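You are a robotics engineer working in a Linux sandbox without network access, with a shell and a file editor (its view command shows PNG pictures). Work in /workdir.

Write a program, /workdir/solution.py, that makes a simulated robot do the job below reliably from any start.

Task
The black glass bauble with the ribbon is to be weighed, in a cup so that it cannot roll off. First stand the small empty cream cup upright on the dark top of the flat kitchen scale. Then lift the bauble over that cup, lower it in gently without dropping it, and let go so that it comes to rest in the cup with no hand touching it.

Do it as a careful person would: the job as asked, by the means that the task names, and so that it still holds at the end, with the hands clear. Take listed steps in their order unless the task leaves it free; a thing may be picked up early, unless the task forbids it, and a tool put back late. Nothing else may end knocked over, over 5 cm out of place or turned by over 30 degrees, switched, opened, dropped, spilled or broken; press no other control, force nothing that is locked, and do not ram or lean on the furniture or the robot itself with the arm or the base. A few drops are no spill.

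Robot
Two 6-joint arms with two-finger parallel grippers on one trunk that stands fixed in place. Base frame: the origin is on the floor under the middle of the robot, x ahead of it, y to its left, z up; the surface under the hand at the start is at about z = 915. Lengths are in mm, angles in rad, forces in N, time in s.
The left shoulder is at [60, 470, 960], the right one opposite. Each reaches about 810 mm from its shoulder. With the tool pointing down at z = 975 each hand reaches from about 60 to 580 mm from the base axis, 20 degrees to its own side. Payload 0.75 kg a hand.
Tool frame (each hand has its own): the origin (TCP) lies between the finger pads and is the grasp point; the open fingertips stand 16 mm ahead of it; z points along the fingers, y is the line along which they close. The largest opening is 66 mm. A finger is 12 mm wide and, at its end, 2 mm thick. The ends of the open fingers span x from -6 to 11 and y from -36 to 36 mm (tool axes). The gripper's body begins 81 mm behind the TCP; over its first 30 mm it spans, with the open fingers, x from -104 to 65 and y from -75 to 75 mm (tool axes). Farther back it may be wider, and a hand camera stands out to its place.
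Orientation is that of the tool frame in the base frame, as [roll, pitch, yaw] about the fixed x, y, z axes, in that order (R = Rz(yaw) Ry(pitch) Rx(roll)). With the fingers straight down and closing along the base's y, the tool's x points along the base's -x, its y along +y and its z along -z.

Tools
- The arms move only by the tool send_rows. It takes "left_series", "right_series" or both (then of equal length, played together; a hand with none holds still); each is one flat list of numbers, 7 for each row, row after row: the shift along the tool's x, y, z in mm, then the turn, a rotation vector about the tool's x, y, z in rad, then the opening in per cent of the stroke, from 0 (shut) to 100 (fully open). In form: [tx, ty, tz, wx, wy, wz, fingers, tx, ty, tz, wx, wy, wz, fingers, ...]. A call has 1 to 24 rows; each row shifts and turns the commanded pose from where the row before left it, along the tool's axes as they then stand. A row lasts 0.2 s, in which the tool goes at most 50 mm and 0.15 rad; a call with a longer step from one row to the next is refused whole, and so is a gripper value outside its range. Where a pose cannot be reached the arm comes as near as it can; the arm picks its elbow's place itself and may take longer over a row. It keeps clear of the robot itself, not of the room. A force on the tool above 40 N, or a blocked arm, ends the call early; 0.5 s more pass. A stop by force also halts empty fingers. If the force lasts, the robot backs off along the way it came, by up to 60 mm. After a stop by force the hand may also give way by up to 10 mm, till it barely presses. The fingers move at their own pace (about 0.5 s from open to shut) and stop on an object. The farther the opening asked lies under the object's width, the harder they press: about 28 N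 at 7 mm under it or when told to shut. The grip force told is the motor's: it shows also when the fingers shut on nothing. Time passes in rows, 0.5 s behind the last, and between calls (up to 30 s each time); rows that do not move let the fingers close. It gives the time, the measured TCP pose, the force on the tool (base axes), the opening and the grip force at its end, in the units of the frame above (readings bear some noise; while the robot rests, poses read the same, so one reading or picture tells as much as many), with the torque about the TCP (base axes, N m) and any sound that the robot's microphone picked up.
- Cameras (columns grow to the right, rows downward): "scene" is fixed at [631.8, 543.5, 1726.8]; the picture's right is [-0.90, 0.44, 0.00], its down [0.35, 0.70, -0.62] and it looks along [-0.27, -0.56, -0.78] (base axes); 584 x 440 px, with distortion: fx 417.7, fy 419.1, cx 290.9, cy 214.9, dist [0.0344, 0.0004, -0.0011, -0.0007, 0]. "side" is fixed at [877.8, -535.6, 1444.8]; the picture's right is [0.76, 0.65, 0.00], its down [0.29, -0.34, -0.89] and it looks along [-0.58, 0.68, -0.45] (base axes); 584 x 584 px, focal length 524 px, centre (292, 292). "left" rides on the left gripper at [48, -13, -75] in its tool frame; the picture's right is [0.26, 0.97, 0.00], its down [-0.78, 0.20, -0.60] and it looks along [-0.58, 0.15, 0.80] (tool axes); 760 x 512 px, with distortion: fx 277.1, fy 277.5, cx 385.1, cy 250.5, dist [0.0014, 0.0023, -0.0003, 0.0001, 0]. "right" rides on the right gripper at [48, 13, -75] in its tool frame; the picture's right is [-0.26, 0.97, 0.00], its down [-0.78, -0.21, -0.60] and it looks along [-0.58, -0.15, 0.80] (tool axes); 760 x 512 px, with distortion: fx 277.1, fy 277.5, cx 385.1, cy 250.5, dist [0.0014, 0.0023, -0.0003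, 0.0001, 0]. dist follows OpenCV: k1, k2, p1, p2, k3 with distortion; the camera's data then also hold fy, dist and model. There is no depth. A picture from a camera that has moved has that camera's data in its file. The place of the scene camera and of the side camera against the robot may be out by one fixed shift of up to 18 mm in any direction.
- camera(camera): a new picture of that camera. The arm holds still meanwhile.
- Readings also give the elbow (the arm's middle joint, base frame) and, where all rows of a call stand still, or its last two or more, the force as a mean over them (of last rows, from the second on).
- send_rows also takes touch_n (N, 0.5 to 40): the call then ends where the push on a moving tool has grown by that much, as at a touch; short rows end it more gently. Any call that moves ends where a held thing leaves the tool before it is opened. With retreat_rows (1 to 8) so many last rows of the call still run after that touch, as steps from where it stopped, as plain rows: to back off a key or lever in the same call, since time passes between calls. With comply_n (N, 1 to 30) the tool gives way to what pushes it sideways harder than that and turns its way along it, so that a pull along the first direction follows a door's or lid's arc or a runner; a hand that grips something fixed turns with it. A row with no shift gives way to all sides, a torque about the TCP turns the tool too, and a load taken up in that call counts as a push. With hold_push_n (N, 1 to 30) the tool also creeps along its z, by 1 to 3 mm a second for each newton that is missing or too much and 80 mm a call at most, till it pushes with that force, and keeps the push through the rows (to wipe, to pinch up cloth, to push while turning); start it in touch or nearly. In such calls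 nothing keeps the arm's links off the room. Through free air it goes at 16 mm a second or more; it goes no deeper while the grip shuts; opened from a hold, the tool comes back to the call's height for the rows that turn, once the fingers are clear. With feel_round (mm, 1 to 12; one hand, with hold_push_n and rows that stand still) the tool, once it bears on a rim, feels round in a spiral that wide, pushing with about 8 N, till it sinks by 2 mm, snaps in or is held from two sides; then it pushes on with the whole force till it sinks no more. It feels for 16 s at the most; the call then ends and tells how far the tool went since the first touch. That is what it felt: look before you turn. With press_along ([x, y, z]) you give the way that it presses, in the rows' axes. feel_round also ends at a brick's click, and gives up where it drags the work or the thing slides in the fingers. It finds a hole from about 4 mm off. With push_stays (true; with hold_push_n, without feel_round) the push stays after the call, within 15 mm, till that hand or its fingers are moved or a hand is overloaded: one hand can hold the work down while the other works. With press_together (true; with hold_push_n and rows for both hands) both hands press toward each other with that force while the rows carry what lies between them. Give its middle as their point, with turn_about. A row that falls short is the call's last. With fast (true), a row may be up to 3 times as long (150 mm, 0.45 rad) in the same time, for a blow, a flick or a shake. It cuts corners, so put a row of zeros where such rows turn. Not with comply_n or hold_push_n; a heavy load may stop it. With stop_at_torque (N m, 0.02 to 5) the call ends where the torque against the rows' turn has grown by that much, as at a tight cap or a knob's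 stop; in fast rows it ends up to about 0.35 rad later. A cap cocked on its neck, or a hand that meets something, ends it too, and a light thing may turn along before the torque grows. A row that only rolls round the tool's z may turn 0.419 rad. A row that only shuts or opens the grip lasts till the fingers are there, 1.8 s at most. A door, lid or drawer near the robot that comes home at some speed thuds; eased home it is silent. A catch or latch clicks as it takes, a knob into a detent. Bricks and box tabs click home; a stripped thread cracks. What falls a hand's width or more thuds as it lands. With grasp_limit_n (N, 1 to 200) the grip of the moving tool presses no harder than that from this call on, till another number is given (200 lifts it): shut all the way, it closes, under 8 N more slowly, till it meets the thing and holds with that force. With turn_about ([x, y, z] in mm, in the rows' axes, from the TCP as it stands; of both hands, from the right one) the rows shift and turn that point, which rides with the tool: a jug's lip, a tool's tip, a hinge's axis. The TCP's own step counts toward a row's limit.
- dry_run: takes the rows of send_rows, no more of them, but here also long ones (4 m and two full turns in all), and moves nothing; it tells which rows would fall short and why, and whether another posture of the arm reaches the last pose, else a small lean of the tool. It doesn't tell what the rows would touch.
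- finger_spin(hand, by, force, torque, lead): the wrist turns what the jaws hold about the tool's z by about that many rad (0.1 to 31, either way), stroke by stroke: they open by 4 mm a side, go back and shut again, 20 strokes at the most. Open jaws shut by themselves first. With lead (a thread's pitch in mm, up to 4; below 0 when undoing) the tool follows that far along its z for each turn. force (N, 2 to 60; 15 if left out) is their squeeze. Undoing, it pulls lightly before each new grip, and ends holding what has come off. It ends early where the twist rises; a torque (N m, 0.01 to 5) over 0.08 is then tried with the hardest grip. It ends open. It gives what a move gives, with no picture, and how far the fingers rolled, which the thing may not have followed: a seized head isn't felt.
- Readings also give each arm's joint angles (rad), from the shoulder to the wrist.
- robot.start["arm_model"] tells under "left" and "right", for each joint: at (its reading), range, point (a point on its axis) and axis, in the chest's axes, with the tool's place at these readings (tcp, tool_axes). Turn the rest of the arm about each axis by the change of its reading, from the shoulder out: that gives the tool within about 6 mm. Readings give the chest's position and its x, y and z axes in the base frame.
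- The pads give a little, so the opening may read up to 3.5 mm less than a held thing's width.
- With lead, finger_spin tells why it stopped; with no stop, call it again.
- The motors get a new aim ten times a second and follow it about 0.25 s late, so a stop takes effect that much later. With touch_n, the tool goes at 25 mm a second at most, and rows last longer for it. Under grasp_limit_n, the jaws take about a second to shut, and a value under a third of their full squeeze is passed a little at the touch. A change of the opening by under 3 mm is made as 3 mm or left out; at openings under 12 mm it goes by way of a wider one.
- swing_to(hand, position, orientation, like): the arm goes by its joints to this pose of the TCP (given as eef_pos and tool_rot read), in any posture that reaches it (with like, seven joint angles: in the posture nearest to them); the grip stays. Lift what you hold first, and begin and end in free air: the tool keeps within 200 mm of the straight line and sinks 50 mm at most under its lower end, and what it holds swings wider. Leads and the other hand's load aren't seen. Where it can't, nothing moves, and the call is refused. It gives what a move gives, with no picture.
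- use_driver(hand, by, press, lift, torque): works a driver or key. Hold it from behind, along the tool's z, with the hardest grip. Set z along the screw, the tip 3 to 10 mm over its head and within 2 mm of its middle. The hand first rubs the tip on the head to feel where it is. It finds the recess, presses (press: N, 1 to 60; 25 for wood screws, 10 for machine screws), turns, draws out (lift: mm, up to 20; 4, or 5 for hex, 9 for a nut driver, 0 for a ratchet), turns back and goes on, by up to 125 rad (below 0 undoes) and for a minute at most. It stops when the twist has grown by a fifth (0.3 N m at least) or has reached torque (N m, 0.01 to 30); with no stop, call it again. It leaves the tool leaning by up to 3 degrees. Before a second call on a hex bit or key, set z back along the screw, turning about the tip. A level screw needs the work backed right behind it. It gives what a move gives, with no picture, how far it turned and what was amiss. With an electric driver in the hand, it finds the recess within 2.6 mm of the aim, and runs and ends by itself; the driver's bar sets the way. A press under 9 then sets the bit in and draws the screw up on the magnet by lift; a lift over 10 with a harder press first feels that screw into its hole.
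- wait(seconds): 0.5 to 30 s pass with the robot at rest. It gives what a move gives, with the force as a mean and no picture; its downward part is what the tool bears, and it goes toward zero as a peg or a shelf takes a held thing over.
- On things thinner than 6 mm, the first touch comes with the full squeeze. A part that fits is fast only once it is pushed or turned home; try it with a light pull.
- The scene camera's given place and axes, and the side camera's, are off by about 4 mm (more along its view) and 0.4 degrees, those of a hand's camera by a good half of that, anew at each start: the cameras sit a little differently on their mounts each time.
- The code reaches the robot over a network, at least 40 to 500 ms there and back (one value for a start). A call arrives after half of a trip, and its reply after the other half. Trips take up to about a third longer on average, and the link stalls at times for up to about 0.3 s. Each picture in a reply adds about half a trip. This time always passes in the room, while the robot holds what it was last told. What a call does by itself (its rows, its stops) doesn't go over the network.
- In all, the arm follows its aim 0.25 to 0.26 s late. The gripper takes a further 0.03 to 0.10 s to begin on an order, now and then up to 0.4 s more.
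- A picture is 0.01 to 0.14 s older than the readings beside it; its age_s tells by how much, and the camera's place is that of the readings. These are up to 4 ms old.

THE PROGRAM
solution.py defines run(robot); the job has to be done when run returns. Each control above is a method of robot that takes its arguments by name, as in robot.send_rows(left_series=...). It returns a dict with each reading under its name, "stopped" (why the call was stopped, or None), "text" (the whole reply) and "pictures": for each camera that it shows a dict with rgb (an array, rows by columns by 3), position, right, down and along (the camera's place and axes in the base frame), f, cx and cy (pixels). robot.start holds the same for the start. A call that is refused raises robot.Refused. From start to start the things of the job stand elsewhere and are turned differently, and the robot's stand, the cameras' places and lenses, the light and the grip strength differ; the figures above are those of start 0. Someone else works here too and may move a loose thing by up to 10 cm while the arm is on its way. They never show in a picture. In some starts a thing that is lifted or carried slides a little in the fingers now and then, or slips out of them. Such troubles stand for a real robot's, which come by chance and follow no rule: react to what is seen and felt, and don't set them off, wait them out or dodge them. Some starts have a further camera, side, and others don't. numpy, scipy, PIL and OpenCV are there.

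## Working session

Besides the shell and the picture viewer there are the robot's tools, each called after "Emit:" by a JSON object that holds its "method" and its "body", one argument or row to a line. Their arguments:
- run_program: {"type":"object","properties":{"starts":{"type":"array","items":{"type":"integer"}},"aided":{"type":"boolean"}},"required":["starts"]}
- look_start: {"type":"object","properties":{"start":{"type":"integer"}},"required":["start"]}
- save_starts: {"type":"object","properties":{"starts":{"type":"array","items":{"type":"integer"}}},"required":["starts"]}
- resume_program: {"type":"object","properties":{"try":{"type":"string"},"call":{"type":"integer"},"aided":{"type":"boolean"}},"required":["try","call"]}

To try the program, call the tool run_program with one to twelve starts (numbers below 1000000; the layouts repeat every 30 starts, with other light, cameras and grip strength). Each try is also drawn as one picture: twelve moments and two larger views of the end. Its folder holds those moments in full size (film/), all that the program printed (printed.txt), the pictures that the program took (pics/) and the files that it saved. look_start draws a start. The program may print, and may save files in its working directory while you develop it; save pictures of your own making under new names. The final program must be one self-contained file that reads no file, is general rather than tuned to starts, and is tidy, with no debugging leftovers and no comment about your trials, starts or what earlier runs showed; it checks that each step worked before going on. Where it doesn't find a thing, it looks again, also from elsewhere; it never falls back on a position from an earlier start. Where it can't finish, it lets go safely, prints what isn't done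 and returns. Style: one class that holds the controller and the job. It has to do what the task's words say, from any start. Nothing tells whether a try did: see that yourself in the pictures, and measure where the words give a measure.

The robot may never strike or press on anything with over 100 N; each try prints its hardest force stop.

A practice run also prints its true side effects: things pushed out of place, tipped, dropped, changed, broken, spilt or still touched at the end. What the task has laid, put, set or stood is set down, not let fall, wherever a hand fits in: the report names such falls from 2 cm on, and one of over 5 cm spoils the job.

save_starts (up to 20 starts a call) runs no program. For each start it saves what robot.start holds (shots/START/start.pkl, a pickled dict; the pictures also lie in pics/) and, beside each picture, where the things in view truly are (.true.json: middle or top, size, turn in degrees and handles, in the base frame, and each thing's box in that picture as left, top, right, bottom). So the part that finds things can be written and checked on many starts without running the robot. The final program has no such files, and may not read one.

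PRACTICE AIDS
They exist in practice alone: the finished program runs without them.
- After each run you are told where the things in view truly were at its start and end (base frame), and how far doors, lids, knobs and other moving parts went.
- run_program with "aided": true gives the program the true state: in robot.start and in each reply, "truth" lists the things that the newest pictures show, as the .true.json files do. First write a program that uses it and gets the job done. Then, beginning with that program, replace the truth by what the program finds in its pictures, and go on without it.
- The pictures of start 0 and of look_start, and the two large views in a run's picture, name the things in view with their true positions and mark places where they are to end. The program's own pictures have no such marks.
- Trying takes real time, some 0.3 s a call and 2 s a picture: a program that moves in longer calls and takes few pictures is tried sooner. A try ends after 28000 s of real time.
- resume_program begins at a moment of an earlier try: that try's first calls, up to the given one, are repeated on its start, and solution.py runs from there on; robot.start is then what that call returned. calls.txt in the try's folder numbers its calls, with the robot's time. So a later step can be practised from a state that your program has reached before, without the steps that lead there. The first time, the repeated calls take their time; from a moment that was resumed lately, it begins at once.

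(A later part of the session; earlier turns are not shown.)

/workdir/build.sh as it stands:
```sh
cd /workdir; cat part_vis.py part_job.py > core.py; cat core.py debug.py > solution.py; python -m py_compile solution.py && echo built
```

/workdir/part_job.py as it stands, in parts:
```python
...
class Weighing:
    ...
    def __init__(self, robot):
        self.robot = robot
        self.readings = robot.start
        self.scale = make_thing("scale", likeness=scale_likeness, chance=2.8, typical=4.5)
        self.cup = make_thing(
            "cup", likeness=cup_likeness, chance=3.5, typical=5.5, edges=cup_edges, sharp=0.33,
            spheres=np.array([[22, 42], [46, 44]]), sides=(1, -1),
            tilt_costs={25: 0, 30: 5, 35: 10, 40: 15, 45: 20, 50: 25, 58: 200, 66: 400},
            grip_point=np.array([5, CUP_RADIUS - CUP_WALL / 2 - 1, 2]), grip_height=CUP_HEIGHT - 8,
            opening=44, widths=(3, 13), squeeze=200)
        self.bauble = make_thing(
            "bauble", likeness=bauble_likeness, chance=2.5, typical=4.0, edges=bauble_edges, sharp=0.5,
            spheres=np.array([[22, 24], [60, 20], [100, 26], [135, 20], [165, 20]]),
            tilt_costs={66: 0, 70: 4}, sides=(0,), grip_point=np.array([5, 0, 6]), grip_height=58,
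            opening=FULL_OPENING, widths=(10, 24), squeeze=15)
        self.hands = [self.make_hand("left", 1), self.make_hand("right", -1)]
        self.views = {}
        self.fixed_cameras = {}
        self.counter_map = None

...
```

```bash
cd /workdir; sed -i 's/, 58: 200, 66: 400}/, 58: 200}/' part_job.py; sed -i '/# FORCE/d' debug.py; sh build.sh; cp core.py solution.py; grep -n "tilt_costs=" solution.py; cat part_vis.py
```

```text
built
547:            tilt_costs={25: 0, 30: 5, 35: 10, 40: 15, 45: 20, 50: 25, 58: 200},
553:            tilt_costs={66: 0, 70: 4}, sides=(0,), grip_point=np.array([5, 0, 6]), grip_height=58,
"""Stand the cream cup on the kitchen scale, then lower the glass bauble into it.

The fixed cameras map the grain of the counter, and each picture from a hand is placed on that map, so that the
fingers and the things are measured in one frame however the soft joints sag. Things are found by laying their
outlines over the pictures. The cup is pinched by its wall and the bauble by its neck; what one arm cannot carry
all the way is set down for the other. Lengths are in mm, angles in rad.
"""
from itertools import product
from types import SimpleNamespace

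import cv2
import numpy as np
from scipy.optimize import least_squares
from scipy.spatial.transform import Rotation

UP = np.array([0.0, 0.0, 1.0])
COUNTER = 915.0
CUP_RADIUS, CUP_HEIGHT, CUP_WALL, CUP_FLOOR = 39.5, 66.0, 3.6, 5.0
BALL_RADIUS, DARK_RADIUS = 22.5, 21.8
SCALE_HALF, SCALE_HEIGHT = np.array([85.0, 110.0]), 18.0
MAP_CELL, MAP_ORIGIN, MAP_SHAPE = 2.0, np.array([150.0, -750.0]), (450, 750)


def unit(v):
    return v / np.maximum(np.linalg.norm(v, axis=-1, keepdims=True), 1e-9)


def apart(a, b):
    """The level distance between places or poses."""
    return np.linalg.norm(a[..., :2] - b[:2], axis=-1)


def make_view(picture):
    """A picture freed of distortion, as log brightness and tints, with its camera."""
    matrix = np.array([[picture["f"], 0, picture["cx"]],
                       [0, picture.get("fy", picture["f"]), picture["cy"]], [0, 0, 1]], float)
    rgb = np.asarray(picture["rgb"], np.float32)
    maps = cv2.initUndistortRectifyMap(matrix, np.array(picture.get("dist", np.zeros(5)), float),
                                       None, matrix, rgb.shape[1::-1], cv2.CV_32FC1)
    rgb = cv2.remap(rgb, *maps, cv2.INTER_CUBIC, borderMode=cv2.BORDER_REPLICATE)
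    red, green, blue = cv2.split(np.log(np.maximum(rgb, 0) + 12))
    u, _, vt = np.linalg.svd(np.c_[picture["right"], picture["down"], picture["along"]])
    return SimpleNamespace(
        matrix=matrix, f=matrix[0, 0], pos=np.array(picture["position"], float), axes=u @ vt,
        layers={"light": 0.35 * red + 0.5 * green + 0.15 * blue, "green": green - 0.75 * red - 0.25 * blue},
        blurred={})


def project(view, points):
    q = (points - view.pos) @ (view.axes @ view.matrix.T)
    return q[..., :2] / np.maximum(q[..., 2:], 1.0)


def in_view(view, places):
    pixels = project(view, places[..., :3] + 30 * UP)
    ahead = (places[..., :3] - view.pos) @ view.axes[:, 2] > 40
    return ahead & np.all((pixels > 0) & (pixels < view.layers["light"].shape[::-1]), -1)


def sample(view, pixels, blur, layer="light"):
    """Values at these pixels; not-a-number outside the picture."""
    key = layer, round(2 * np.log2(max(blur, 0.5)))
    if key not in view.blurred:
        view.blurred[key] = cv2.GaussianBlur(view.layers[layer], (0, 0), 2 ** (key[1] / 2))
    grid = np.clip(pixels, -9, 9999).astype(np.float32).reshape(len(pixels), -1, 2)
    return cv2.remap(view.blurred[key], grid, None, cv2.INTER_LINEAR,
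                     borderValue=np.nan).reshape(pixels.shape[:-1])


def across(view, curve, offsets, blur, layer="light"):
    """Values beside each point of a curve, at offsets in pixels, positive away from its middle."""
    pixels = project(view, curve)
    normal = unit(np.gradient(pixels, axis=1))[..., ::-1] * [1, -1]
    turn = np.sum((pixels - pixels.mean(1, keepdims=True)) * normal, (1, 2))
    normal *= np.where(turn < 0, -1, 1)[:, None, None]
    return [sample(view, pixels + normal * np.reshape(o, (-1, 1, 1)), blur, layer) for o in offsets]


def share(values):
    """Mean for each candidate over what is in view; it fades where much is out of view."""
    values = values.reshape(len(values), -1)
    return np.nansum(values, 1) / np.maximum(np.isfinite(values).sum(1), 0.7 * values.shape[1])


def evenness(values, tolerance):
    return share(1 / (1 + (np.diff(values, axis=-1) / tolerance) ** 2))


def facing(view, foot, axis):
    """Unit vectors across an axis: toward the camera, and sideways."""
    side = unit(np.cross(axis, view.pos - foot))
    return np.cross(side, axis)[:, None], side[:, None]


def zoom(view, points):
    """Pixels to a millimetre at these points."""
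    return view.f / np.maximum((points - view.pos) @ view.axes[:, 2], 40)


def cup_likeness(view, places):
    foot, axis = places[:, :3], unit(places[:, 3:])
    front, side = facing(view, foot, axis)
    k = zoom(view, foot + 50 * axis)
    blur = 0.7 * np.median(k)

    def arc(radius, height, angles):
        return (foot + height * axis)[:, None] + radius * (
            np.cos(angles)[:, None] * front + np.sin(angles)[:, None] * side)

    whole = np.linspace(-3.08, 3.08, 48)
    width = np.maximum(3.2 * k, 1.8)
    lip = arc(CUP_RADIUS - CUP_WALL / 2, CUP_HEIGHT, whole)
    inner, top, outer, hollow = across(view, lip, [-width, 0 * width, width, -2 * width], blur)
    wall = np.stack([project(view, arc(CUP_RADIUS, h, np.linspace(-1.2, 1.2, 17))) for h in (22, 34, 46)], 1)
    within, beyond = across(view, cup_outline(view, foot, axis), [-0.7 * width, 0.7 * width], blur)
    mouth = project(view, arc(18, CUP_HEIGHT, whole[::4]))
    label = share(sample(view, mouth, blur, "green") - sample(view, project(view, lip[:, ::4]), blur, "green"))
    return (3 * share(np.tanh((top - inner) / 0.1)) + share(np.tanh((top - outer) / 0.1))
            + 1.2 * share(np.tanh(np.abs(within - beyond) / 0.25))
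            + evenness(hollow, 0.05) - evenness(top, 0.08) + 0.7 * evenness(sample(view, wall, blur), 0.05)
            + 0.7 * evenness(within, 0.05) - 0.4 * evenness(beyond, 0.05)
            + 0.7 * evenness(sample(view, mouth, blur), 0.08) - 2 * np.clip((label - 0.015) / 0.04, 0, 1))


CUP_PROFILE = np.array([[39, 60], [38.8, 52], [38.6, 44], [38.5, 36], [38.2, 28], [37.8, 20], [36.8, 13]])


def cup_outline(view, foot, axis):
    """The cup's two flanks and the near edge of its foot, as one curve."""
    front, side = facing(view, foot, axis)
    away = np.sum((view.pos - foot)[:, None] * front, -1)
    graze = np.arccos(np.clip(CUP_RADIUS / away, 0, 0.9))
    n = len(CUP_PROFILE)
    bend = np.linspace(-0.85, 0.85, 15)
    angles = graze * np.r_[-np.ones(n), bend, np.ones(n)]
    radius = np.r_[CUP_PROFILE[:, 0], 34 + 3 * bend ** 4, CUP_PROFILE[::-1, 0]]
    height = np.r_[CUP_PROFILE[:, 1], 4 + 6 * bend ** 4, CUP_PROFILE[::-1, 1]]
    return foot[:, None] + height[:, None] * axis[:, None] + radius[:, None] * (
        np.cos(angles)[..., None] * front + np.sin(angles)[..., None] * side)


def cup_edges(view, places):
    """How well the outline lies on edges, to within a millimetre: for views from close by."""
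    foot, axis = places[:, :3], unit(places[:, 3:])
    front, side = facing(view, foot, axis)
    k = zoom(view, foot + 45 * axis)
    blur = 0.4 * np.median(k)
    angles = np.linspace(-3.08, 3.08, 32)[:, None]
    radius = CUP_RADIUS - 0.8 - (CUP_WALL - 1.6) * (np.cos(angles) > 0)
    rim = (foot + CUP_HEIGHT * axis)[:, None] + radius * (np.cos(angles) * front + np.sin(angles) * side)
    inner, outer = across(view, rim, [-k, k], blur)
    deep, within, beyond = across(view, cup_outline(view, foot, axis), [-3 * k, -k, k], blur)
    flank = np.tanh(np.abs(within - beyond) / 0.25) - np.tanh(np.abs(deep - within) / 0.25)
    return 0.7 * share(flank) + 0.3 * share(np.tanh(np.abs(inner - outer) / 0.25))


def mouth_contrast(view, place):
    """The sharpest change of brightness across the cup's mouth: slight while the cup is empty."""
    front, side = (way[0, 0] for way in facing(view, place[None, :3], UP))
    ahead, aside = np.mgrid[-12:13:4, -26:27:2][..., None]
    mouth = place[:3] + CUP_HEIGHT * UP
    light = sample(view, project(view, mouth + ahead * front + aside * side), zoom(view, mouth))
    return np.median(np.nan_to_num(np.abs(light[:, 3:] - light[:, :-3])).max(1))


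def bauble_outline(view, foot, axis, radius=BALL_RADIUS):
    """The edge of the ball and the two edges of the neck, as one curve."""
    centre = foot + BALL_RADIUS * axis
    sight = centre - view.pos
    _, side = facing(view, centre, axis)
    down = np.cross(unit(sight)[:, None], side)
    down *= -np.sign(np.sum(down * axis[:, None], -1, keepdims=True))
    swell = 1 / np.sqrt(np.maximum(1 - BALL_RADIUS ** 2 / np.sum(sight ** 2, -1), 0.5))[:, None, None]
    angles = np.linspace(-2.55, 2.55, 32)[:, None]
    ball = centre[:, None] + radius * swell * (np.cos(angles) * down + np.sin(angles) * side)
    heights = np.linspace(50, 80, 7)[:, None]
    spine, half = foot[:, None] + heights * axis[:, None], (10.6 - heights / 40) * side
    return np.concatenate([(spine - half)[:, ::-1], ball, spine + half], 1)


def bauble_likeness(view, places):
    foot, axis = places[:, :3], unit(places[:, 3:])
    k = zoom(view, foot + 30 * axis)
    blur = 0.7 * np.median(k)
    width = np.maximum(3 * k, 1.5)
    curve = bauble_outline(view, foot, axis)
    deep, within, beyond, far = across(view, curve, [-3.5 * width, -width, width, 3.5 * width], blur)
    ball, neck = slice(7, 39), np.r_[0:7, 39:46]
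    step = np.tanh((beyond - within) / 0.3)
    spine, bow = (sample(view, project(view, foot[:, None] + heights[:, None] * axis[:, None]), blur)
                  for heights in (np.linspace(40, 72, 8), np.linspace(90, 106, 5)))
    return (2 * share(step[:, ball]) + 1.5 * share(step[:, neck]) + share(np.tanh((far - deep)[:, ball] / 0.4))
            + 0.6 * evenness(spine, 0.06) - 2.2 * evenness(far[:, ball], 0.06)
            + 0.4 * share(np.tanh((bow - np.mean(spine, 1, keepdims=True)) / 0.4)))


def bauble_edges(view, places):
    """How well the outline lies on edges, to within a millimetre: for views from close by."""
    foot, axis = places[:, :3], unit(places[:, 3:])
    k = zoom(view, foot + 30 * axis)
    within, beyond = across(view, bauble_outline(view, foot, axis, DARK_RADIUS), [-k, k], 0.4 * np.median(k))
    step = np.tanh((beyond - within) / 0.3)
    return 0.7 * share(step[:, np.r_[7:19, 27:39]]) + 0.3 * share(np.abs(step[:, np.r_[0:7, 39:46]]))


def on_scale(places, points):
    """Points of the scale's top, given across it and toward its display."""
    ahead = unit(places[:, None, 3:])
    a, b = np.asarray(points, float).T[..., None]
    return places[:, None, :3] + a * np.cross(ahead, UP) + b * ahead + SCALE_HEIGHT * UP


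def scale_outline():
    corner = 19
    angles = np.linspace(0, np.pi / 2, 4)
    a, b = SCALE_HALF - corner
    quarter = np.r_[np.c_[np.full(7, a + corner), np.linspace(6, b - 12, 7)],
                    np.c_[a + corner * np.cos(angles), b + corner * np.sin(angles)],
                    np.c_[np.linspace(a - 12, 6, 5), np.full(5, b + corner)]]
    half = np.r_[quarter, quarter[::-1] * [-1, 1]]
    return np.r_[half, -half]


def scale_likeness(view, places):
    k = zoom(view, places[:, :3])
    blur = 0.7 * np.median(k)
    edge = scale_outline()
    width = np.maximum(1.8 * k, 1.2)

    def at(points):
        return sample(view, project(view, on_scale(places, points)), blur)

    within, beyond = across(view, on_scale(places, edge), [-width, width], blur)
    button = at([[-55, 80], [-49, 87], [-55, 94], [-61, 87]])
    around = at([[-55, 68], [-38, 87], [-55, 103], [-73, 87]])
    display = at(np.c_[np.linspace(-20, 20, 9), np.full(9, 87)])
    return (3 * share(np.tanh(np.abs(within - beyond) / 0.25)) + 0.5 * evenness(within, 0.05)
            + evenness(at(edge * (1 - 9 / SCALE_HALF)), 0.04) + evenness(at(edge * 0.5), 0.03)
            - 2 * evenness(at(edge * (1 + 10 / SCALE_HALF)), 0.05)
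            + 0.7 * share(np.tanh(np.abs(around - button) / 0.25)) - 0.7 * evenness(display, 0.05))


def in_batches(function, places):
    return np.concatenate([function(places[i:i + 3000]) for i in range(0, len(places), 3000)])


def climb(score, place, spread, rounds=6):
    """The best place near a first guess, by ever finer clouds of trials."""
    random = np.random.default_rng(0)
    free = np.flatnonzero(spread)
    count = 25 * len(free) ** 2
    shape = np.diag(np.asarray(spread, float)[free] ** 2)
    for _ in range(rounds):
        trials = np.tile(place, (count, 1))
        trials[1:, free] += random.multivariate_normal(np.zeros(len(free)), shape, count - 1)
        values = score(trials)
        best = np.argsort(-values)[:count // 10]
        place = trials[best[0]]
        steps = (trials[best] - place)[:, free]
        shape = 0.1 * shape + steps.T @ steps / len(steps)
    return place, values[best[0]]


def refine(edges, view, start, leeway):
    """The place near a start whose outline lies best on edges, and how well. A shift by `leeway` costs all merit."""
    def merit(places):
        return edges(view, places) - np.linalg.norm((places - start)[:, :3] / leeway, axis=1)

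    ray = unit((start[:3] - view.pos) * [1, 1, 0])
    shifts = np.mgrid[-20:21:2, -14:15:1.4, -10:11:2].reshape(3, -1).T @ [ray, np.cross(UP, ray), UP]
    trials = start + np.c_[shifts, 0 * shifts]
    place, _ = climb(merit, trials[in_batches(merit, trials).argmax()], [1, 1, 1, 0, 0, 0], 4)
    return place, edges(view, place[None])[0]


def peaks(places, values, spacing, count):
    chosen = []
    values = values.copy()
    while len(chosen) < count and values.max() > -np.inf:
        chosen.append(places[values.argmax()])
        values[apart(places, chosen[-1]) < spacing] = -np.inf
    return chosen


FINGER_HULL = np.array([[13, -2, 19], [13, 5, 19], [-8, -2, 19], [-8, 5, 19], [16, -2, -30], [19, 30, -35],
                        [19, 60, -50], [14, -2, -60], [-30, -2, -78], [-30, 70, -78], [19, 60, -75]], float)


def hide_fingers(view, tcp, axes, opening):
    """Blank out the fingers in a hand camera's view."""
    for sign in (-1, 1):
        points = tcp + ((FINGER_HULL + [0, opening / 2, 0]) * [1, sign, 1]) @ axes.T
        hull = cv2.convexHull(project(view, points).astype(np.int32))
        for layer in view.layers.values():
            cv2.fillConvexPoly(layer, hull, np.nan)


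def lens_error(view, tcp, axes, opening):
    """How far a hand's camera sits from its given place, in tool axes, told by the outline of the fingers."""
    corners = np.array([[-9.3, 0, -30], [-0.5, 0, 16], [9, 0, 16], [20, 12, -30]]) + [0, opening / 2, 0]
    edge = np.concatenate([np.linspace(a, b, n, endpoint=False)[1:]
                           for a, b, n in zip(corners, corners[1:], (14, 6, 14))])

    def sharpness(shifts, width):
        steps = [across(view, tcp + (edge * [1, sign, 1] - shifts[:, None]) @ axes.T, [-width, width], width / 1.5)
                 for sign in (-1, 1)]
        return sum(share(np.tanh((beyond - within) / 0.6)) for within, beyond in steps) / 2

    shift, _ = climb(lambda shifts: sharpness(shifts, 4), np.zeros(3), [2, 2, 3], 4)
    shift, quality = climb(lambda shifts: sharpness(shifts, 1.5), shift, [1, 1, 1], 5)
    return shift if quality > 0.3 and np.abs(shift).max() < 9 else np.zeros(3)


def plan_view(view):
    """The counter's grain as this view shows it from above, and where it shows any."""
    half = MAP_CELL / 2
    corner = np.r_[MAP_ORIGIN - half / 2, COUNTER] - view.pos
    to_picture = view.matrix @ view.axes.T @ np.c_[[0, half, 0], [half, 0, 0], corner]
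    fine = cv2.warpPerspective(view.layers["light"], to_picture, (2 * MAP_SHAPE[1], 2 * MAP_SHAPE[0]),
                               flags=cv2.INTER_LINEAR | cv2.WARP_INVERSE_MAP, borderValue=np.nan)
    light = cv2.resize(fine, MAP_SHAPE[::-1], interpolation=cv2.INTER_AREA)
    x = (MAP_ORIGIN[0] + MAP_CELL * np.arange(MAP_SHAPE[0]) - view.pos[0])[:, None]
    y = MAP_ORIGIN[1] + MAP_CELL * np.arange(MAP_SHAPE[1]) - view.pos[1]
    drop = view.pos[2] - COUNTER
    seen = (np.isfinite(light) & (np.hypot(x, y) < 6 * drop)
            & (x * view.axes[0, 2] + y * view.axes[1, 2] > drop * view.axes[2, 2]))
    light, weight = np.where(seen, light, 0).astype(np.float32), seen.astype(np.float32)
    sharp, soft = (cv2.GaussianBlur(light, (0, 0), s) / (cv2.GaussianBlur(weight, (0, 0), s) + 1e-6)
                   for s in (0.8, 4))
    return np.clip(sharp - soft, -0.3, 0.3) * weight, seen


def graininess(grain):
    """Near 1 on the bare counter, near 0 on smooth things and out of view."""
    fine = grain - cv2.GaussianBlur(grain, (0, 0), 1.5)
    return cv2.GaussianBlur(np.minimum(np.abs(fine) / 0.015, 1), (0, 0), 4)


def grain_matches(grain, seen, counter_map, reach, eye):
    """Points of the counter as a view places them, and where the map has the same grain."""
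    half = 11
    whole = cv2.erode(seen.astype(np.uint8), np.ones((2 * half + 1, 2 * half + 1), np.uint8)) > 0
    usable = whole & (graininess(grain) > 0.3)
    cells = np.argwhere(usable[half::half, half::half]) * half + half
    cells = cells[np.argsort(np.linalg.norm(MAP_ORIGIN + MAP_CELL * cells - eye[:2], axis=1))][:900]
    padded = np.pad(counter_map, reach)
    pairs = []
    for i, j in cells[::1 + len(cells) // 350]:
        span = 2 * (half + reach) + 1
        fit = cv2.matchTemplate(padded[i - half:, j - half:][:span, :span],
                                grain[i - half:i + half + 1, j - half:j + half + 1], cv2.TM_CCOEFF_NORMED)
        a, b = np.unravel_index(fit.argmax(), fit.shape)
        if fit[a, b] > 0.45 and 0 < a < 2 * reach and 0 < b < 2 * reach:
            shift = [n - reach + 0.5 * (low - high) / (low - 2 * top + high - 1e-9)
                     for n, (low, top, high) in ((a, fit[a - 1:a + 2, b]), (b, fit[a, b - 1:b + 2]))]
            pairs.append([[i, j], [i + shift[0], j + shift[1]]])
    pairs = MAP_ORIGIN + MAP_CELL * np.reshape(pairs, (-1, 2, 2))
    pairs = np.concatenate([pairs, np.full((len(pairs), 2, 1), COUNTER)], -1)
    return pairs[:, 0], pairs[:, 1]


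def register(view, counter_map):
    """Correct a view's camera pose by matching the counter's grain. Tells whether that worked."""
    given = view.pos, view.axes
    for reach, tolerance in ((36, 5.0), (8, 2.5), (3, 1.5)):
        placed, mapped = grain_matches(*plan_view(view), counter_map, reach, view.pos)
        pixels = project(view, placed)
        agree = None
        if len(pixels) >= 10:
            agree = cv2.solvePnPRansac(mapped, pixels, view.matrix, None, iterationsCount=600,
                                       reprojectionError=tolerance, flags=cv2.SOLVEPNP_AP3P)[3]
        if agree is None or len(agree) < (8 if reach > 8 else 15):
            view.pos, view.axes = given
            return False
        pos, axes, agree = view.pos, view.axes, agree.ravel()

        def misfit(change):
            view.pos, view.axes = pos + change[:3], Rotation.from_rotvec(change[3:] / 300).as_matrix() @ axes
            return np.r_[(project(view, mapped[agree]) - pixels[agree]).ravel(), change / 40]

        misfit(least_squares(misfit, np.zeros(6), loss="soft_l1", f_scale=0.6).x)
    turn = Rotation.from_matrix(view.axes @ given[1].T).magnitude()
    if turn > 0.3 or np.linalg.norm(view.pos - given[0]) > 90:
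        view.pos, view.axes = given
        return False
    return True


def extend_map(counter_map, view):
    """The map with its blank parts filled from a registered view."""
    grain, _ = plan_view(view)
    return np.where(graininess(grain) > graininess(counter_map) + 0.2, grain, counter_map)
```

```bash
cd /workdir; sed -n 416,450p part_job.py
```

```text
    def weigh_up(self, thing, guess):
        """The evidence of all views for a thing near this guess, and its place in the most telling one."""
        fits = [(*self.fit(thing, view, guess), zoom(view, guess[:3]))
                for view in self.views.values() if in_view(view, guess)]
        place = max(fits, key=lambda fit: fit[1] * fit[2], default=[guess])[0]
        doubt = 0.7 * sum(apart(place, missed) < 30 for missed in thing.missed_at)
        return sum(max(score, 0) for _, score, _ in fits) - doubt, place

    def search(self, thing, middle, radius, needed=0.45):
        """Look for a thing within a radius, in the views at hand. Tells whether it is there."""
        trials = self.trial_places(thing, middle, radius)
        best, found = needed, None
        for view in self.views.values():
            places = trials[in_view(view, trials)]
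            if len(places):
                scores = in_batches(lambda batch: thing.likeness(view, batch), places)
                guesses = peaks(places, scores, 25, 3 if radius < 200 else 6)
                if thing is self.scale:
                    guesses += [guess * [1, 1, 1, -1, -1, 1] for guess in guesses]
                for guess in guesses:
                    guess, score = self.fit(thing, view, guess)
                    if score > 0:
                        evidence, place = self.weigh_up(thing, guess)
                        if evidence > best:
                            best, found = evidence, place
            if best > 1.2:
                break
        if found is not None:
            thing.place = found
        return found is not None

    def find_again(self, thing):
        """Find a thing where it was or near there, in the views at hand. Views from afar only tell of a clear move."""
        if thing.place is None:
            return False
```

```bash
cd /workdir; cmp core.py solution.py && echo same; cp core.py good_v3.py
```

```text
same
```

Emit:
{"method": "run_program", "body": {
  "starts": [100,101,102,103,104,105,106,107,108,109,110,111],
  "aided": false
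}}

```text
start 100: the program ran to its end; ended at 183 s after 122 calls; force stops 0; side effects: none; picture: runs/019_start100/film.png
truly, at the start (base frame, mm): tasting cup middle [585.0, -244.0, 948.0], turned -83.0 degrees; kitchen scale pan top [600.0, 10.0, 933.0], turned 180.0 degrees; glass bauble middle [538.0, 250.0, 1005.0], turned -176.0 degrees; film lid middle [626.0, -550.0, 973.0], its own corners [[600.0, -514.0, 972.0], [600.0, -586.0, 972.0], [660.0, -586.0, 972.0], [660.0, -514.0, 972.0]], 100% lying open
truly, at the end (base frame, mm): tasting cup middle [585.0, 13.0, 966.0], turned -73.0 degrees; kitchen scale pan top [600.0, 10.0, 933.0], turned 180.0 degrees; glass bauble middle [585.0, 13.0, 1027.0], turned 180.0 degrees; film lid middle [626.0, -550.0, 973.0], its own corners [[600.0, -514.0, 972.0], [600.0, -586.0, 972.0], [660.0, -586.0, 972.0], [660.0, -514.0, 972.0]], 100% lying open; rice cup middle [630.0, -550.0, 944.0], turned -90.0 degrees
truly, parts that move: kitchen scale tare button slides from 0 (shut) to 2 (open) mm: -0 at the start, -0 to -0 on the way, -0 at the end; dial turns from 0 (shut) to 355 (open) degrees: 0 at the start, 0 to 0 on the way, 0 at the end
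Done: the bauble rests in the cup on the scale.

start 101: the program ran to its end; ended at 178 s after 117 calls; force stops 0; side effects: none; picture: runs/019_start101/film.png
truly, at the start (base frame, mm): tasting cup middle [464.0, -359.0, 948.0], turned -85.0 degrees; kitchen scale pan top [427.0, -68.0, 933.0], turned 180.0 degrees; glass bauble middle [397.0, 247.0, 1005.0], turned -161.0 degrees; kitchen scale middle [427.0, -50.0, 924.0], turned 180.0 degrees; kitchen scale tare button middle [372.0, 36.0, 934.0], slid to -0.0 (shut 0.0, open 2.0)
truly, at the end (base frame, mm): tasting cup middle [422.0, -70.0, 966.0], turned -51.0 degrees; kitchen scale pan top [427.0, -68.0, 933.0], turned 180.0 degrees; glass bauble middle [446.0, -98.0, 1014.0], turned 176.0 degrees; film lid middle [626.0, -500.0, 973.0], its own corners [[600.0, -464.0, 972.0], [600.0, -536.0, 972.0], [660.0, -536.0, 972.0], [660.0, -464.0, 972.0]], 100% lying open; rice cup middle [630.0, -500.0, 944.0], turned -90.0 degrees
truly, parts that move: kitchen scale tare button slides from 0 (shut) to 2 (open) mm: -0 at the start, -0 to -0 on the way, -0 at the end; cutlery drawer slides from 0 (shut) to 410 (open) mm: 0 at the start, 0 to 0 on the way, 0 at the end; linen drawer slides from 0 (shut) to 410 (open) mm: 0 at the start, 0 to 0 on the way, 0 at the end
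Done: the bauble rests in the cup on the scale.

start 102: the program ran to its end; ended at 178 s after 103 calls; force stops 0; side effects: none; picture: runs/019_start102/film.png
truly, at the start (base frame, mm): tasting cup middle [472.0, -392.0, 948.0], turned -156.0 degrees; kitchen scale pan top [497.0, -68.0, 933.0], turned 180.0 degrees; glass bauble middle [467.0, 269.0, 1005.0], turned 71.0 degrees; kitchen scale middle [497.0, -50.0, 924.0], turned 180.0 degrees; kitchen scale tare button middle [442.0, 36.0, 934.0], slid to -0.0 (shut 0.0, open 2.0); sponge middle [630.0, 390.0, 931.0]
truly, at the end (base frame, mm): tasting cup middle [490.0, -50.0, 966.0], turned -119.0 degrees; kitchen scale pan top [497.0, -68.0, 933.0], turned 180.0 degrees; glass bauble middle [512.0, -78.0, 1023.0], turned 48.0 degrees; film lid middle [576.0, -500.0, 973.0], its own corners [[550.0, -464.0, 972.0], [550.0, -536.0, 972.0], [610.0, -536.0, 972.0], [610.0, -464.0, 972.0]], 100% lying open; rice cup middle [580.0, -500.0, 944.0], turned -90.0 degrees; sponge middle [630.0, 390.0, 931.0]; cereal bowl middle [610.0, -690.0, 949.0], turned -180.0 degrees
truly, parts that move: kitchen scale tare button slides from 0 (shut) to 2 (open) mm: -0 at the start, -0 to -0 on the way, -0 at the end; dial turns from 0 (shut) to 355 (open) degrees: 0 at the start, 0 to 0 on the way, 0 at the end
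Done: the bauble rests in the cup on the scale.

start 103: the program ran to its end; ended at 191 s after 128 calls; force stops 0; side effects: none; picture: runs/019_start103/film.png
truly, at the start (base frame, mm): tasting cup middle [582.0, -216.0, 948.0], turned 71.0 degrees; kitchen scale pan top [540.0, -18.0, 933.0], turned 180.0 degrees; glass bauble middle [585.0, 168.0, 1005.0], turned 179.0 degrees; kitchen scale middle [540.0, 0.0, 924.0], turned 180.0 degrees; kitchen scale tare button middle [485.0, 86.0, 934.0], slid to -0.0 (shut 0.0, open 2.0); sponge middle [680.0, 440.0, 931.0]
truly, at the end (base frame, mm): tasting cup middle [523.0, -8.0, 966.0], turned 84.0 degrees; kitchen scale pan top [540.0, -18.0, 933.0], turned 180.0 degrees; glass bauble middle [548.0, -34.0, 1022.0], turned 160.0 degrees; film lid middle [626.0, -450.0, 973.0], its own corners [[600.0, -414.0, 972.0], [600.0, -486.0, 972.0], [660.0, -486.0, 972.0], [660.0, -414.0, 972.0]], 100% lying open; rice cup middle [630.0, -450.0, 944.0], turned -90.0 degrees
truly, parts that move: kitchen scale tare button slides from 0 (shut) to 2 (open) mm: -0 at the start, -0 to -0 on the way, -0 at the end; dial turns from 0 (shut) to 355 (open) degrees: 0 at the start, 0 to 0 on the way, 0 at the end; linen drawer slides from 0 (shut) to 410 (open) mm: 0 at the start, 0 to 0 on the way, 0 at the end
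Setback: the cup is not where it was.
Done: the bauble rests in the cup on the scale.

start 104: the program ran to its end; ended at 258 s after 179 calls; force stops 0; side effects: none; picture: runs/019_start104/film.png
truly, at the start (base frame, mm): tasting cup middle [612.0, -191.0, 948.0], turned -54.0 degrees; kitchen scale pan top [550.0, 61.0, 933.0], turned 180.0 degrees; glass bauble middle [443.0, 414.0, 1005.0], turned 176.0 degrees; kitchen scale tare button middle [495.0, 165.0, 934.0], slid to -0.0 (shut 0.0, open 2.0); film lid middle [576.0, -450.0, 973.0], its own corners [[550.0, -414.0, 972.0], [550.0, -486.0, 972.0], [610.0, -486.0, 972.0], [610.0, -414.0, 972.0]], 100% lying open; rice cup middle [580.0, -450.0, 944.0], turned -90.0 degrees; kitchen scale middle [550.0, 79.0, 924.0], turned 180.0 degrees; cereal bowl middle [610.0, -640.0, 949.0], turned -180.0 degrees
truly, at the end (base frame, mm): tasting cup middle [538.0, 47.0, 966.0], turned -14.0 degrees; kitchen scale pan top [550.0, 61.0, 933.0], turned 180.0 degrees; glass bauble middle [565.0, 22.0, 1020.0], turned 142.0 degrees; film lid middle [576.0, -450.0, 973.0], its own corners [[550.0, -414.0, 972.0], [550.0, -486.0, 972.0], [610.0, -486.0, 972.0], [610.0, -414.0, 972.0]], 100% lying open; rice cup middle [580.0, -450.0, 944.0], turned -90.0 degrees; sponge middle [630.0, 440.0, 931.0]; cereal bowl middle [610.0, -640.0, 949.0], turned -180.0 degrees; kitchen scale tare button middle [495.0, 165.0, 934.0], slid to -0.0 (shut 0.0, open 2.0)
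truly, parts that move: kitchen scale tare button slides from 0 (shut) to 2 (open) mm: -0 at the start, -0 to -0 on the way, -0 at the end; dial turns from 0 (shut) to 355 (open) degrees: 0 at the start, 0 to 0 on the way, 0 at the end
Setback: the cup is not where it was.
Done: the bauble rests in the cup on the scale.

start 105: the program ran to its end; ended at 171 s after 98 calls; force stops 0; side effects: none; picture: runs/019_start105/film.png
truly, at the start (base frame, mm): tasting cup middle [486.0, -63.0, 948.0], turned 46.0 degrees; kitchen scale pan top [550.0, 145.0, 933.0], turned 180.0 degrees; glass bauble middle [535.0, 338.0, 1005.0], turned -91.0 degrees; kitchen scale tare button middle [495.0, 249.0, 934.0], slid to -0.0 (shut 0.0, open 2.0); film lid middle [576.0, -400.0, 973.0], its own corners [[550.0, -364.0, 972.0], [550.0, -436.0, 972.0], [610.0, -436.0, 972.0], [610.0, -364.0, 972.0]], 100% lying open; rice cup middle [580.0, -400.0, 944.0], turned -90.0 degrees; kitchen scale middle [550.0, 163.0, 924.0], turned 180.0 degrees; cereal bowl middle [610.0, -590.0, 949.0], turned -180.0 degrees
truly, at the end (base frame, mm): tasting cup middle [550.0, 146.0, 966.0], turned 84.0 degrees; kitchen scale pan top [550.0, 145.0, 933.0], turned 180.0 degrees; glass bauble middle [580.0, 128.0, 1022.0], turned -110.0 degrees; film lid middle [576.0, -400.0, 973.0], its own corners [[550.0, -364.0, 972.0], [550.0, -436.0, 972.0], [610.0, -436.0, 972.0], [610.0, -364.0, 972.0]], 100% lying open; rice cup middle [580.0, -400.0, 944.0], turned -90.0 degrees; kitchen scale tare button middle [495.0, 249.0, 934.0], slid to -0.0 (shut 0.0, open 2.0); cereal bowl middle [610.0, -590.0, 949.0], turned -180.0 degrees; sponge middle [630.0, 490.0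, 931.0]
truly, parts that move: kitchen scale tare button slides from 0 (shut) to 2 (open) mm: -0 at the start, -0 to -0 on the way, -0 at the end; linen drawer slides from 0 (shut) to 410 (open) mm: 0 at the start, 0 to 0 on the way, 0 at the end
Done: the bauble rests in the cup on the scale.

start 106: the program ran to its end; ended at 271 s after 165 calls; force stops 0; side effects: none; picture: runs/019_start106/film.png
truly, at the start (base frame, mm): tasting cup middle [600.0, -290.0, 948.0], turned -65.0 degrees; kitchen scale pan top [600.0, -66.0, 933.0], turned 180.0 degrees; glass bauble middle [610.0, 172.0, 1005.0], turned 129.0 degrees
truly, at the end (base frame, mm): tasting cup middle [603.0, -61.0, 966.0], turned -39.0 degrees; kitchen scale pan top [600.0, -66.0, 933.0], turned -180.0 degrees; glass bauble middle [632.0, -42.0, 1010.0], turned 103.0 degrees; film lid middle [626.0, -550.0, 973.0], its own corners [[600.0, -514.0, 972.0], [600.0, -586.0, 972.0], [660.0, -586.0, 972.0], [660.0, -514.0, 972.0]], 100% lying open; rice cup middle [630.0, -550.0, 944.0], turned -90.0 degrees
truly, parts that move: kitchen scale tare button slides from 0 (shut) to 2 (open) mm: -0 at the start, -0 to -0 on the way, -0 at the end; dial turns from 0 (shut) to 355 (open) degrees: 0 at the start, 0 to 0 on the way, 0 at the end; linen drawer slides from 0 (shut) to 410 (open) mm: 0 at the start, 0 to 0 on the way, 0 at the end
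Done: the bauble rests in the cup on the scale.

start 107: the program ran to its end; ended at 174 s after 119 calls; force stops 0; side effects: none; picture: runs/019_start107/film.png
truly, at the start (base frame, mm): tasting cup middle [409.0, -108.0, 948.0], turned -58.0 degrees; kitchen scale pan top [550.0, 87.0, 933.0], turned 180.0 degrees; glass bauble middle [420.0, 317.0, 1005.0], turned 164.0 degrees; kitchen scale tare button middle [495.0, 191.0, 934.0], slid to -0.0 (shut 0.0, open 2.0); film lid middle [576.0, -400.0, 973.0], its own corners [[550.0, -364.0, 972.0], [550.0, -436.0, 972.0], [610.0, -436.0, 972.0], [610.0, -364.0, 972.0]], 100% lying open; rice cup middle [580.0, -400.0, 944.0], turned -90.0 degrees; kitchen scale middle [550.0, 105.0, 924.0], turned 180.0 degrees; cereal bowl middle [610.0, -590.0, 949.0], turned -180.0 degrees
truly, at the end (base frame, mm): tasting cup middle [562.0, 77.0, 966.0], turned -35.0 degrees; kitchen scale pan top [550.0, 87.0, 933.0], turned -180.0 degrees; glass bauble middle [592.0, 56.0, 1020.0], turned 145.0 degrees; film lid middle [576.0, -400.0, 973.0], its own corners [[550.0, -364.0, 972.0], [550.0, -436.0, 972.0], [610.0, -436.0, 972.0], [610.0, -364.0, 972.0]], 100% lying open; rice cup middle [580.0, -400.0, 944.0], turned -90.0 degrees; cereal bowl middle [610.0, -590.0, 949.0], turned -180.0 degrees; sponge middle [630.0, 490.0, 931.0]; kitchen scale tare button middle [495.0, 191.0, 934.0], slid to -0.0 (shut 0.0, open 2.0)
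truly, parts that move: kitchen scale tare button slides from 0 (shut) to 2 (open) mm: -0 at the start, -0 to -0 on the way, -0 at the end; linen drawer slides from 0 (shut) to 410 (open) mm: 0 at the start, 0 to 0 on the way, 0 at the end
Done: the bauble rests in the cup on the scale.

start 108: the program ran to its end; ended at 206 s after 125 calls; force stops 0; side effects: none; picture: runs/019_start108/film.png
truly, at the start (base frame, mm): tasting cup middle [461.0, -237.0, 948.0], turned -61.0 degrees; kitchen scale pan top [496.0, 32.0, 933.0], turned 180.0 degrees; glass bauble middle [527.0, 219.0, 1005.0], turned -71.0 degrees; kitchen scale tare button middle [441.0, 136.0, 934.0], slid to -0.0 (shut 0.0, open 2.0); kitchen scale middle [496.0, 50.0, 924.0], turned 180.0 degrees
truly, at the end (base frame, mm): tasting cup middle [496.0, 30.0, 966.0], turned -51.0 degrees; kitchen scale pan top [496.0, 32.0, 933.0], turned 180.0 degrees; glass bauble middle [522.0, 5.0, 1021.0], turned -91.0 degrees; kitchen scale tare button middle [441.0, 136.0, 934.0], slid to -0.0 (shut 0.0, open 2.0); film lid middle [676.0, -400.0, 973.0], its own corners [[650.0, -364.0, 972.0], [650.0, -436.0, 972.0], [710.0, -436.0, 972.0], [710.0, -364.0, 972.0]], 100% lying open
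truly, parts that move: kitchen scale tare button slides from 0 (shut) to 2 (open) mm: -0 at the start, -0 to -0 on the way, -0 at the end; cutlery drawer slides from 0 (shut) to 410 (open) mm: 0 at the start, 0 to 0 on the way, 0 at the end; linen drawer slides from 0 (shut) to 410 (open) mm: 0 at the start, 0 to 0 on the way, 0 at the end
Setback: the cup is not where it was.
Done: the bauble rests in the cup on the scale.

start 109: the program ran to its end; ended at 240 s after 160 calls; force stops 0; side effects: none; picture: runs/019_start109/film.png
truly, at the start (base frame, mm): tasting cup middle [533.0, -184.0, 948.0], turned -53.0 degrees; kitchen scale pan top [550.0, 72.0, 933.0], turned 180.0 degrees; glass bauble middle [402.0, 283.0, 1005.0], turned 50.0 degrees; kitchen scale tare button middle [495.0, 176.0, 934.0], slid to -0.0 (shut 0.0, open 2.0); kitchen scale middle [550.0, 90.0, 924.0], turned 180.0 degrees
truly, at the end (base frame, mm): tasting cup middle [552.0, 72.0, 966.0], turned -16.0 degrees; kitchen scale pan top [550.0, 72.0, 933.0], turned 180.0 degrees; glass bauble middle [578.0, 47.0, 1017.0], turned 41.0 degrees; film lid middle [576.0, -500.0, 973.0], its own corners [[550.0, -464.0, 972.0], [550.0, -536.0, 972.0], [610.0, -536.0, 972.0], [610.0, -464.0, 972.0]], 100% lying open; rice cup middle [580.0, -500.0, 944.0], turned -90.0 degrees; sponge middle [630.0, 390.0, 931.0]; kitchen scale tare button middle [495.0, 176.0, 934.0], slid to -0.0 (shut 0.0, open 2.0); cereal bowl middle [610.0, -690.0, 949.0], turned 180.0 degrees
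truly, parts that move: kitchen scale tare button slides from 0 (shut) to 2 (open) mm: -0 at the start, -0 to -0 on the way, -0 at the end; dial turns from 0 (shut) to 355 (open) degrees: 0 at the start, 0 to 0 on the way, 0 at the end
Setback: the cup is not where it was.
Done: the bauble rests in the cup on the scale.

start 110: the program ran to its end; ended at 169 s after 106 calls; force stops 0; side effects: none; picture: runs/019_start110/film.png
truly, at the start (base frame, mm): tasting cup middle [367.0, -203.0, 948.0], turned -86.0 degrees; kitchen scale pan top [432.0, -18.0, 933.0], turned 180.0 degrees; glass bauble middle [324.0, 180.0, 1005.0], turned 52.0 degrees; kitchen scale tare button middle [377.0, 86.0, 934.0], slid to -0.0 (shut 0.0, open 2.0); kitchen scale middle [432.0, 0.0, 924.0], turned 180.0 degrees
truly, at the end (base frame, mm): tasting cup middle [433.0, -22.0, 966.0], turned -71.0 degrees; kitchen scale pan top [432.0, -18.0, 933.0], turned -180.0 degrees; glass bauble middle [453.0, -53.0, 1020.0], turned 42.0 degrees; film lid middle [626.0, -450.0, 973.0], its own corners [[600.0, -414.0, 972.0], [600.0, -486.0, 972.0], [660.0, -486.0, 972.0], [660.0, -414.0, 972.0]], 100% lying open; rice cup middle [630.0, -450.0, 944.0], turned -90.0 degrees
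truly, parts that move: kitchen scale tare button slides from 0 (shut) to 2 (open) mm: -0 at the start, -0 to -0 on the way, -0 at the end; linen drawer slides from 0 (shut) to 410 (open) mm: 0 at the start, 0 to 0 on the way, 0 at the end
Done: the bauble rests in the cup on the scale.

start 111: the program ran to its end; ended at 336 s after 183 calls; force stops 0; side effects: none; picture: runs/019_start111/film.png
truly, at the start (base frame, mm): tasting cup middle [501.0, -478.0, 948.0], turned -154.0 degrees; kitchen scale pan top [582.0, -168.0, 933.0], turned 180.0 degrees; glass bauble middle [602.0, 180.0, 1005.0], turned 40.0 degrees; kitchen scale tare button middle [527.0, -64.0, 934.0], slid to -0.0 (shut 0.0, open 2.0); kitchen scale middle [582.0, -150.0, 924.0], turned 180.0 degrees
truly, at the end (base frame, mm): tasting cup middle [582.0, -166.0, 966.0], turned -138.0 degrees; kitchen scale pan top [582.0, -168.0, 933.0], turned 180.0 degrees; glass bauble middle [612.0, -146.0, 1020.0], turned 4.0 degrees; film lid middle [576.0, -600.0, 973.0], its own corners [[550.0, -564.0, 972.0], [550.0, -636.0, 972.0], [610.0, -636.0, 972.0], [610.0, -564.0, 972.0]], 100% lying open; rice cup middle [580.0, -600.0, 944.0], turned -90.0 degrees; sponge middle [630.0, 290.0, 931.0]
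truly, parts that move: kitchen scale tare button slides from 0 (shut) to 2 (open) mm: -0 at the start, -0 to -0 on the way, -0 at the end; dial turns from 0 (shut) to 355 (open) degrees: 0 at the start, 0 to 0 on the way, 0 at the end
Setback: the cup is not where it was.
Done: the bauble rests in the cup on the scale.
```

View /workdir/runs/019_start106/film.png

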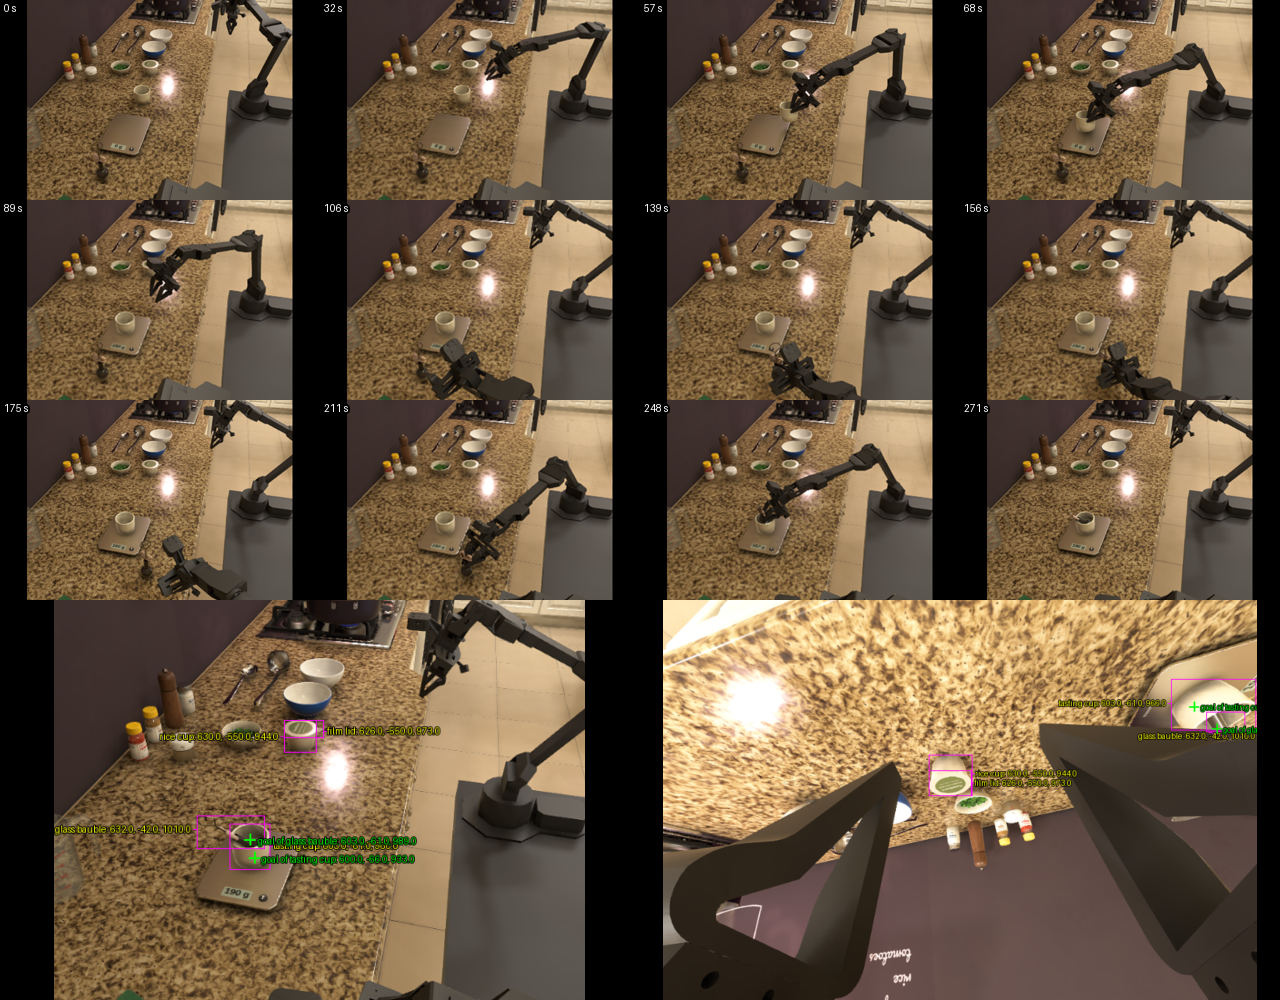

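```bash
cd /workdir; ls runs/019_start106 runs/019_start106/film; ls runs/019_start106/pics | tail -8; cat runs/019_start106/printed.txt
```

```text
runs/019_start106:
calls.txt
film
film.png
pics
printed.txt
solution.py

runs/019_start106/film:
00_0s.png
01_32s.png
02_57s.png
03_68s.png
04_89s.png
05_106s.png
06_139s.png
07_156s.png
08_175s.png
09_211s.png
10_248s.png
11_271s.png
187_scene.json
187_scene.png
188_side.json
188_side.png
189_left.json
189_left.png
190_right.json
190_right.png
Done: the bauble rests in the cup on the scale.
```

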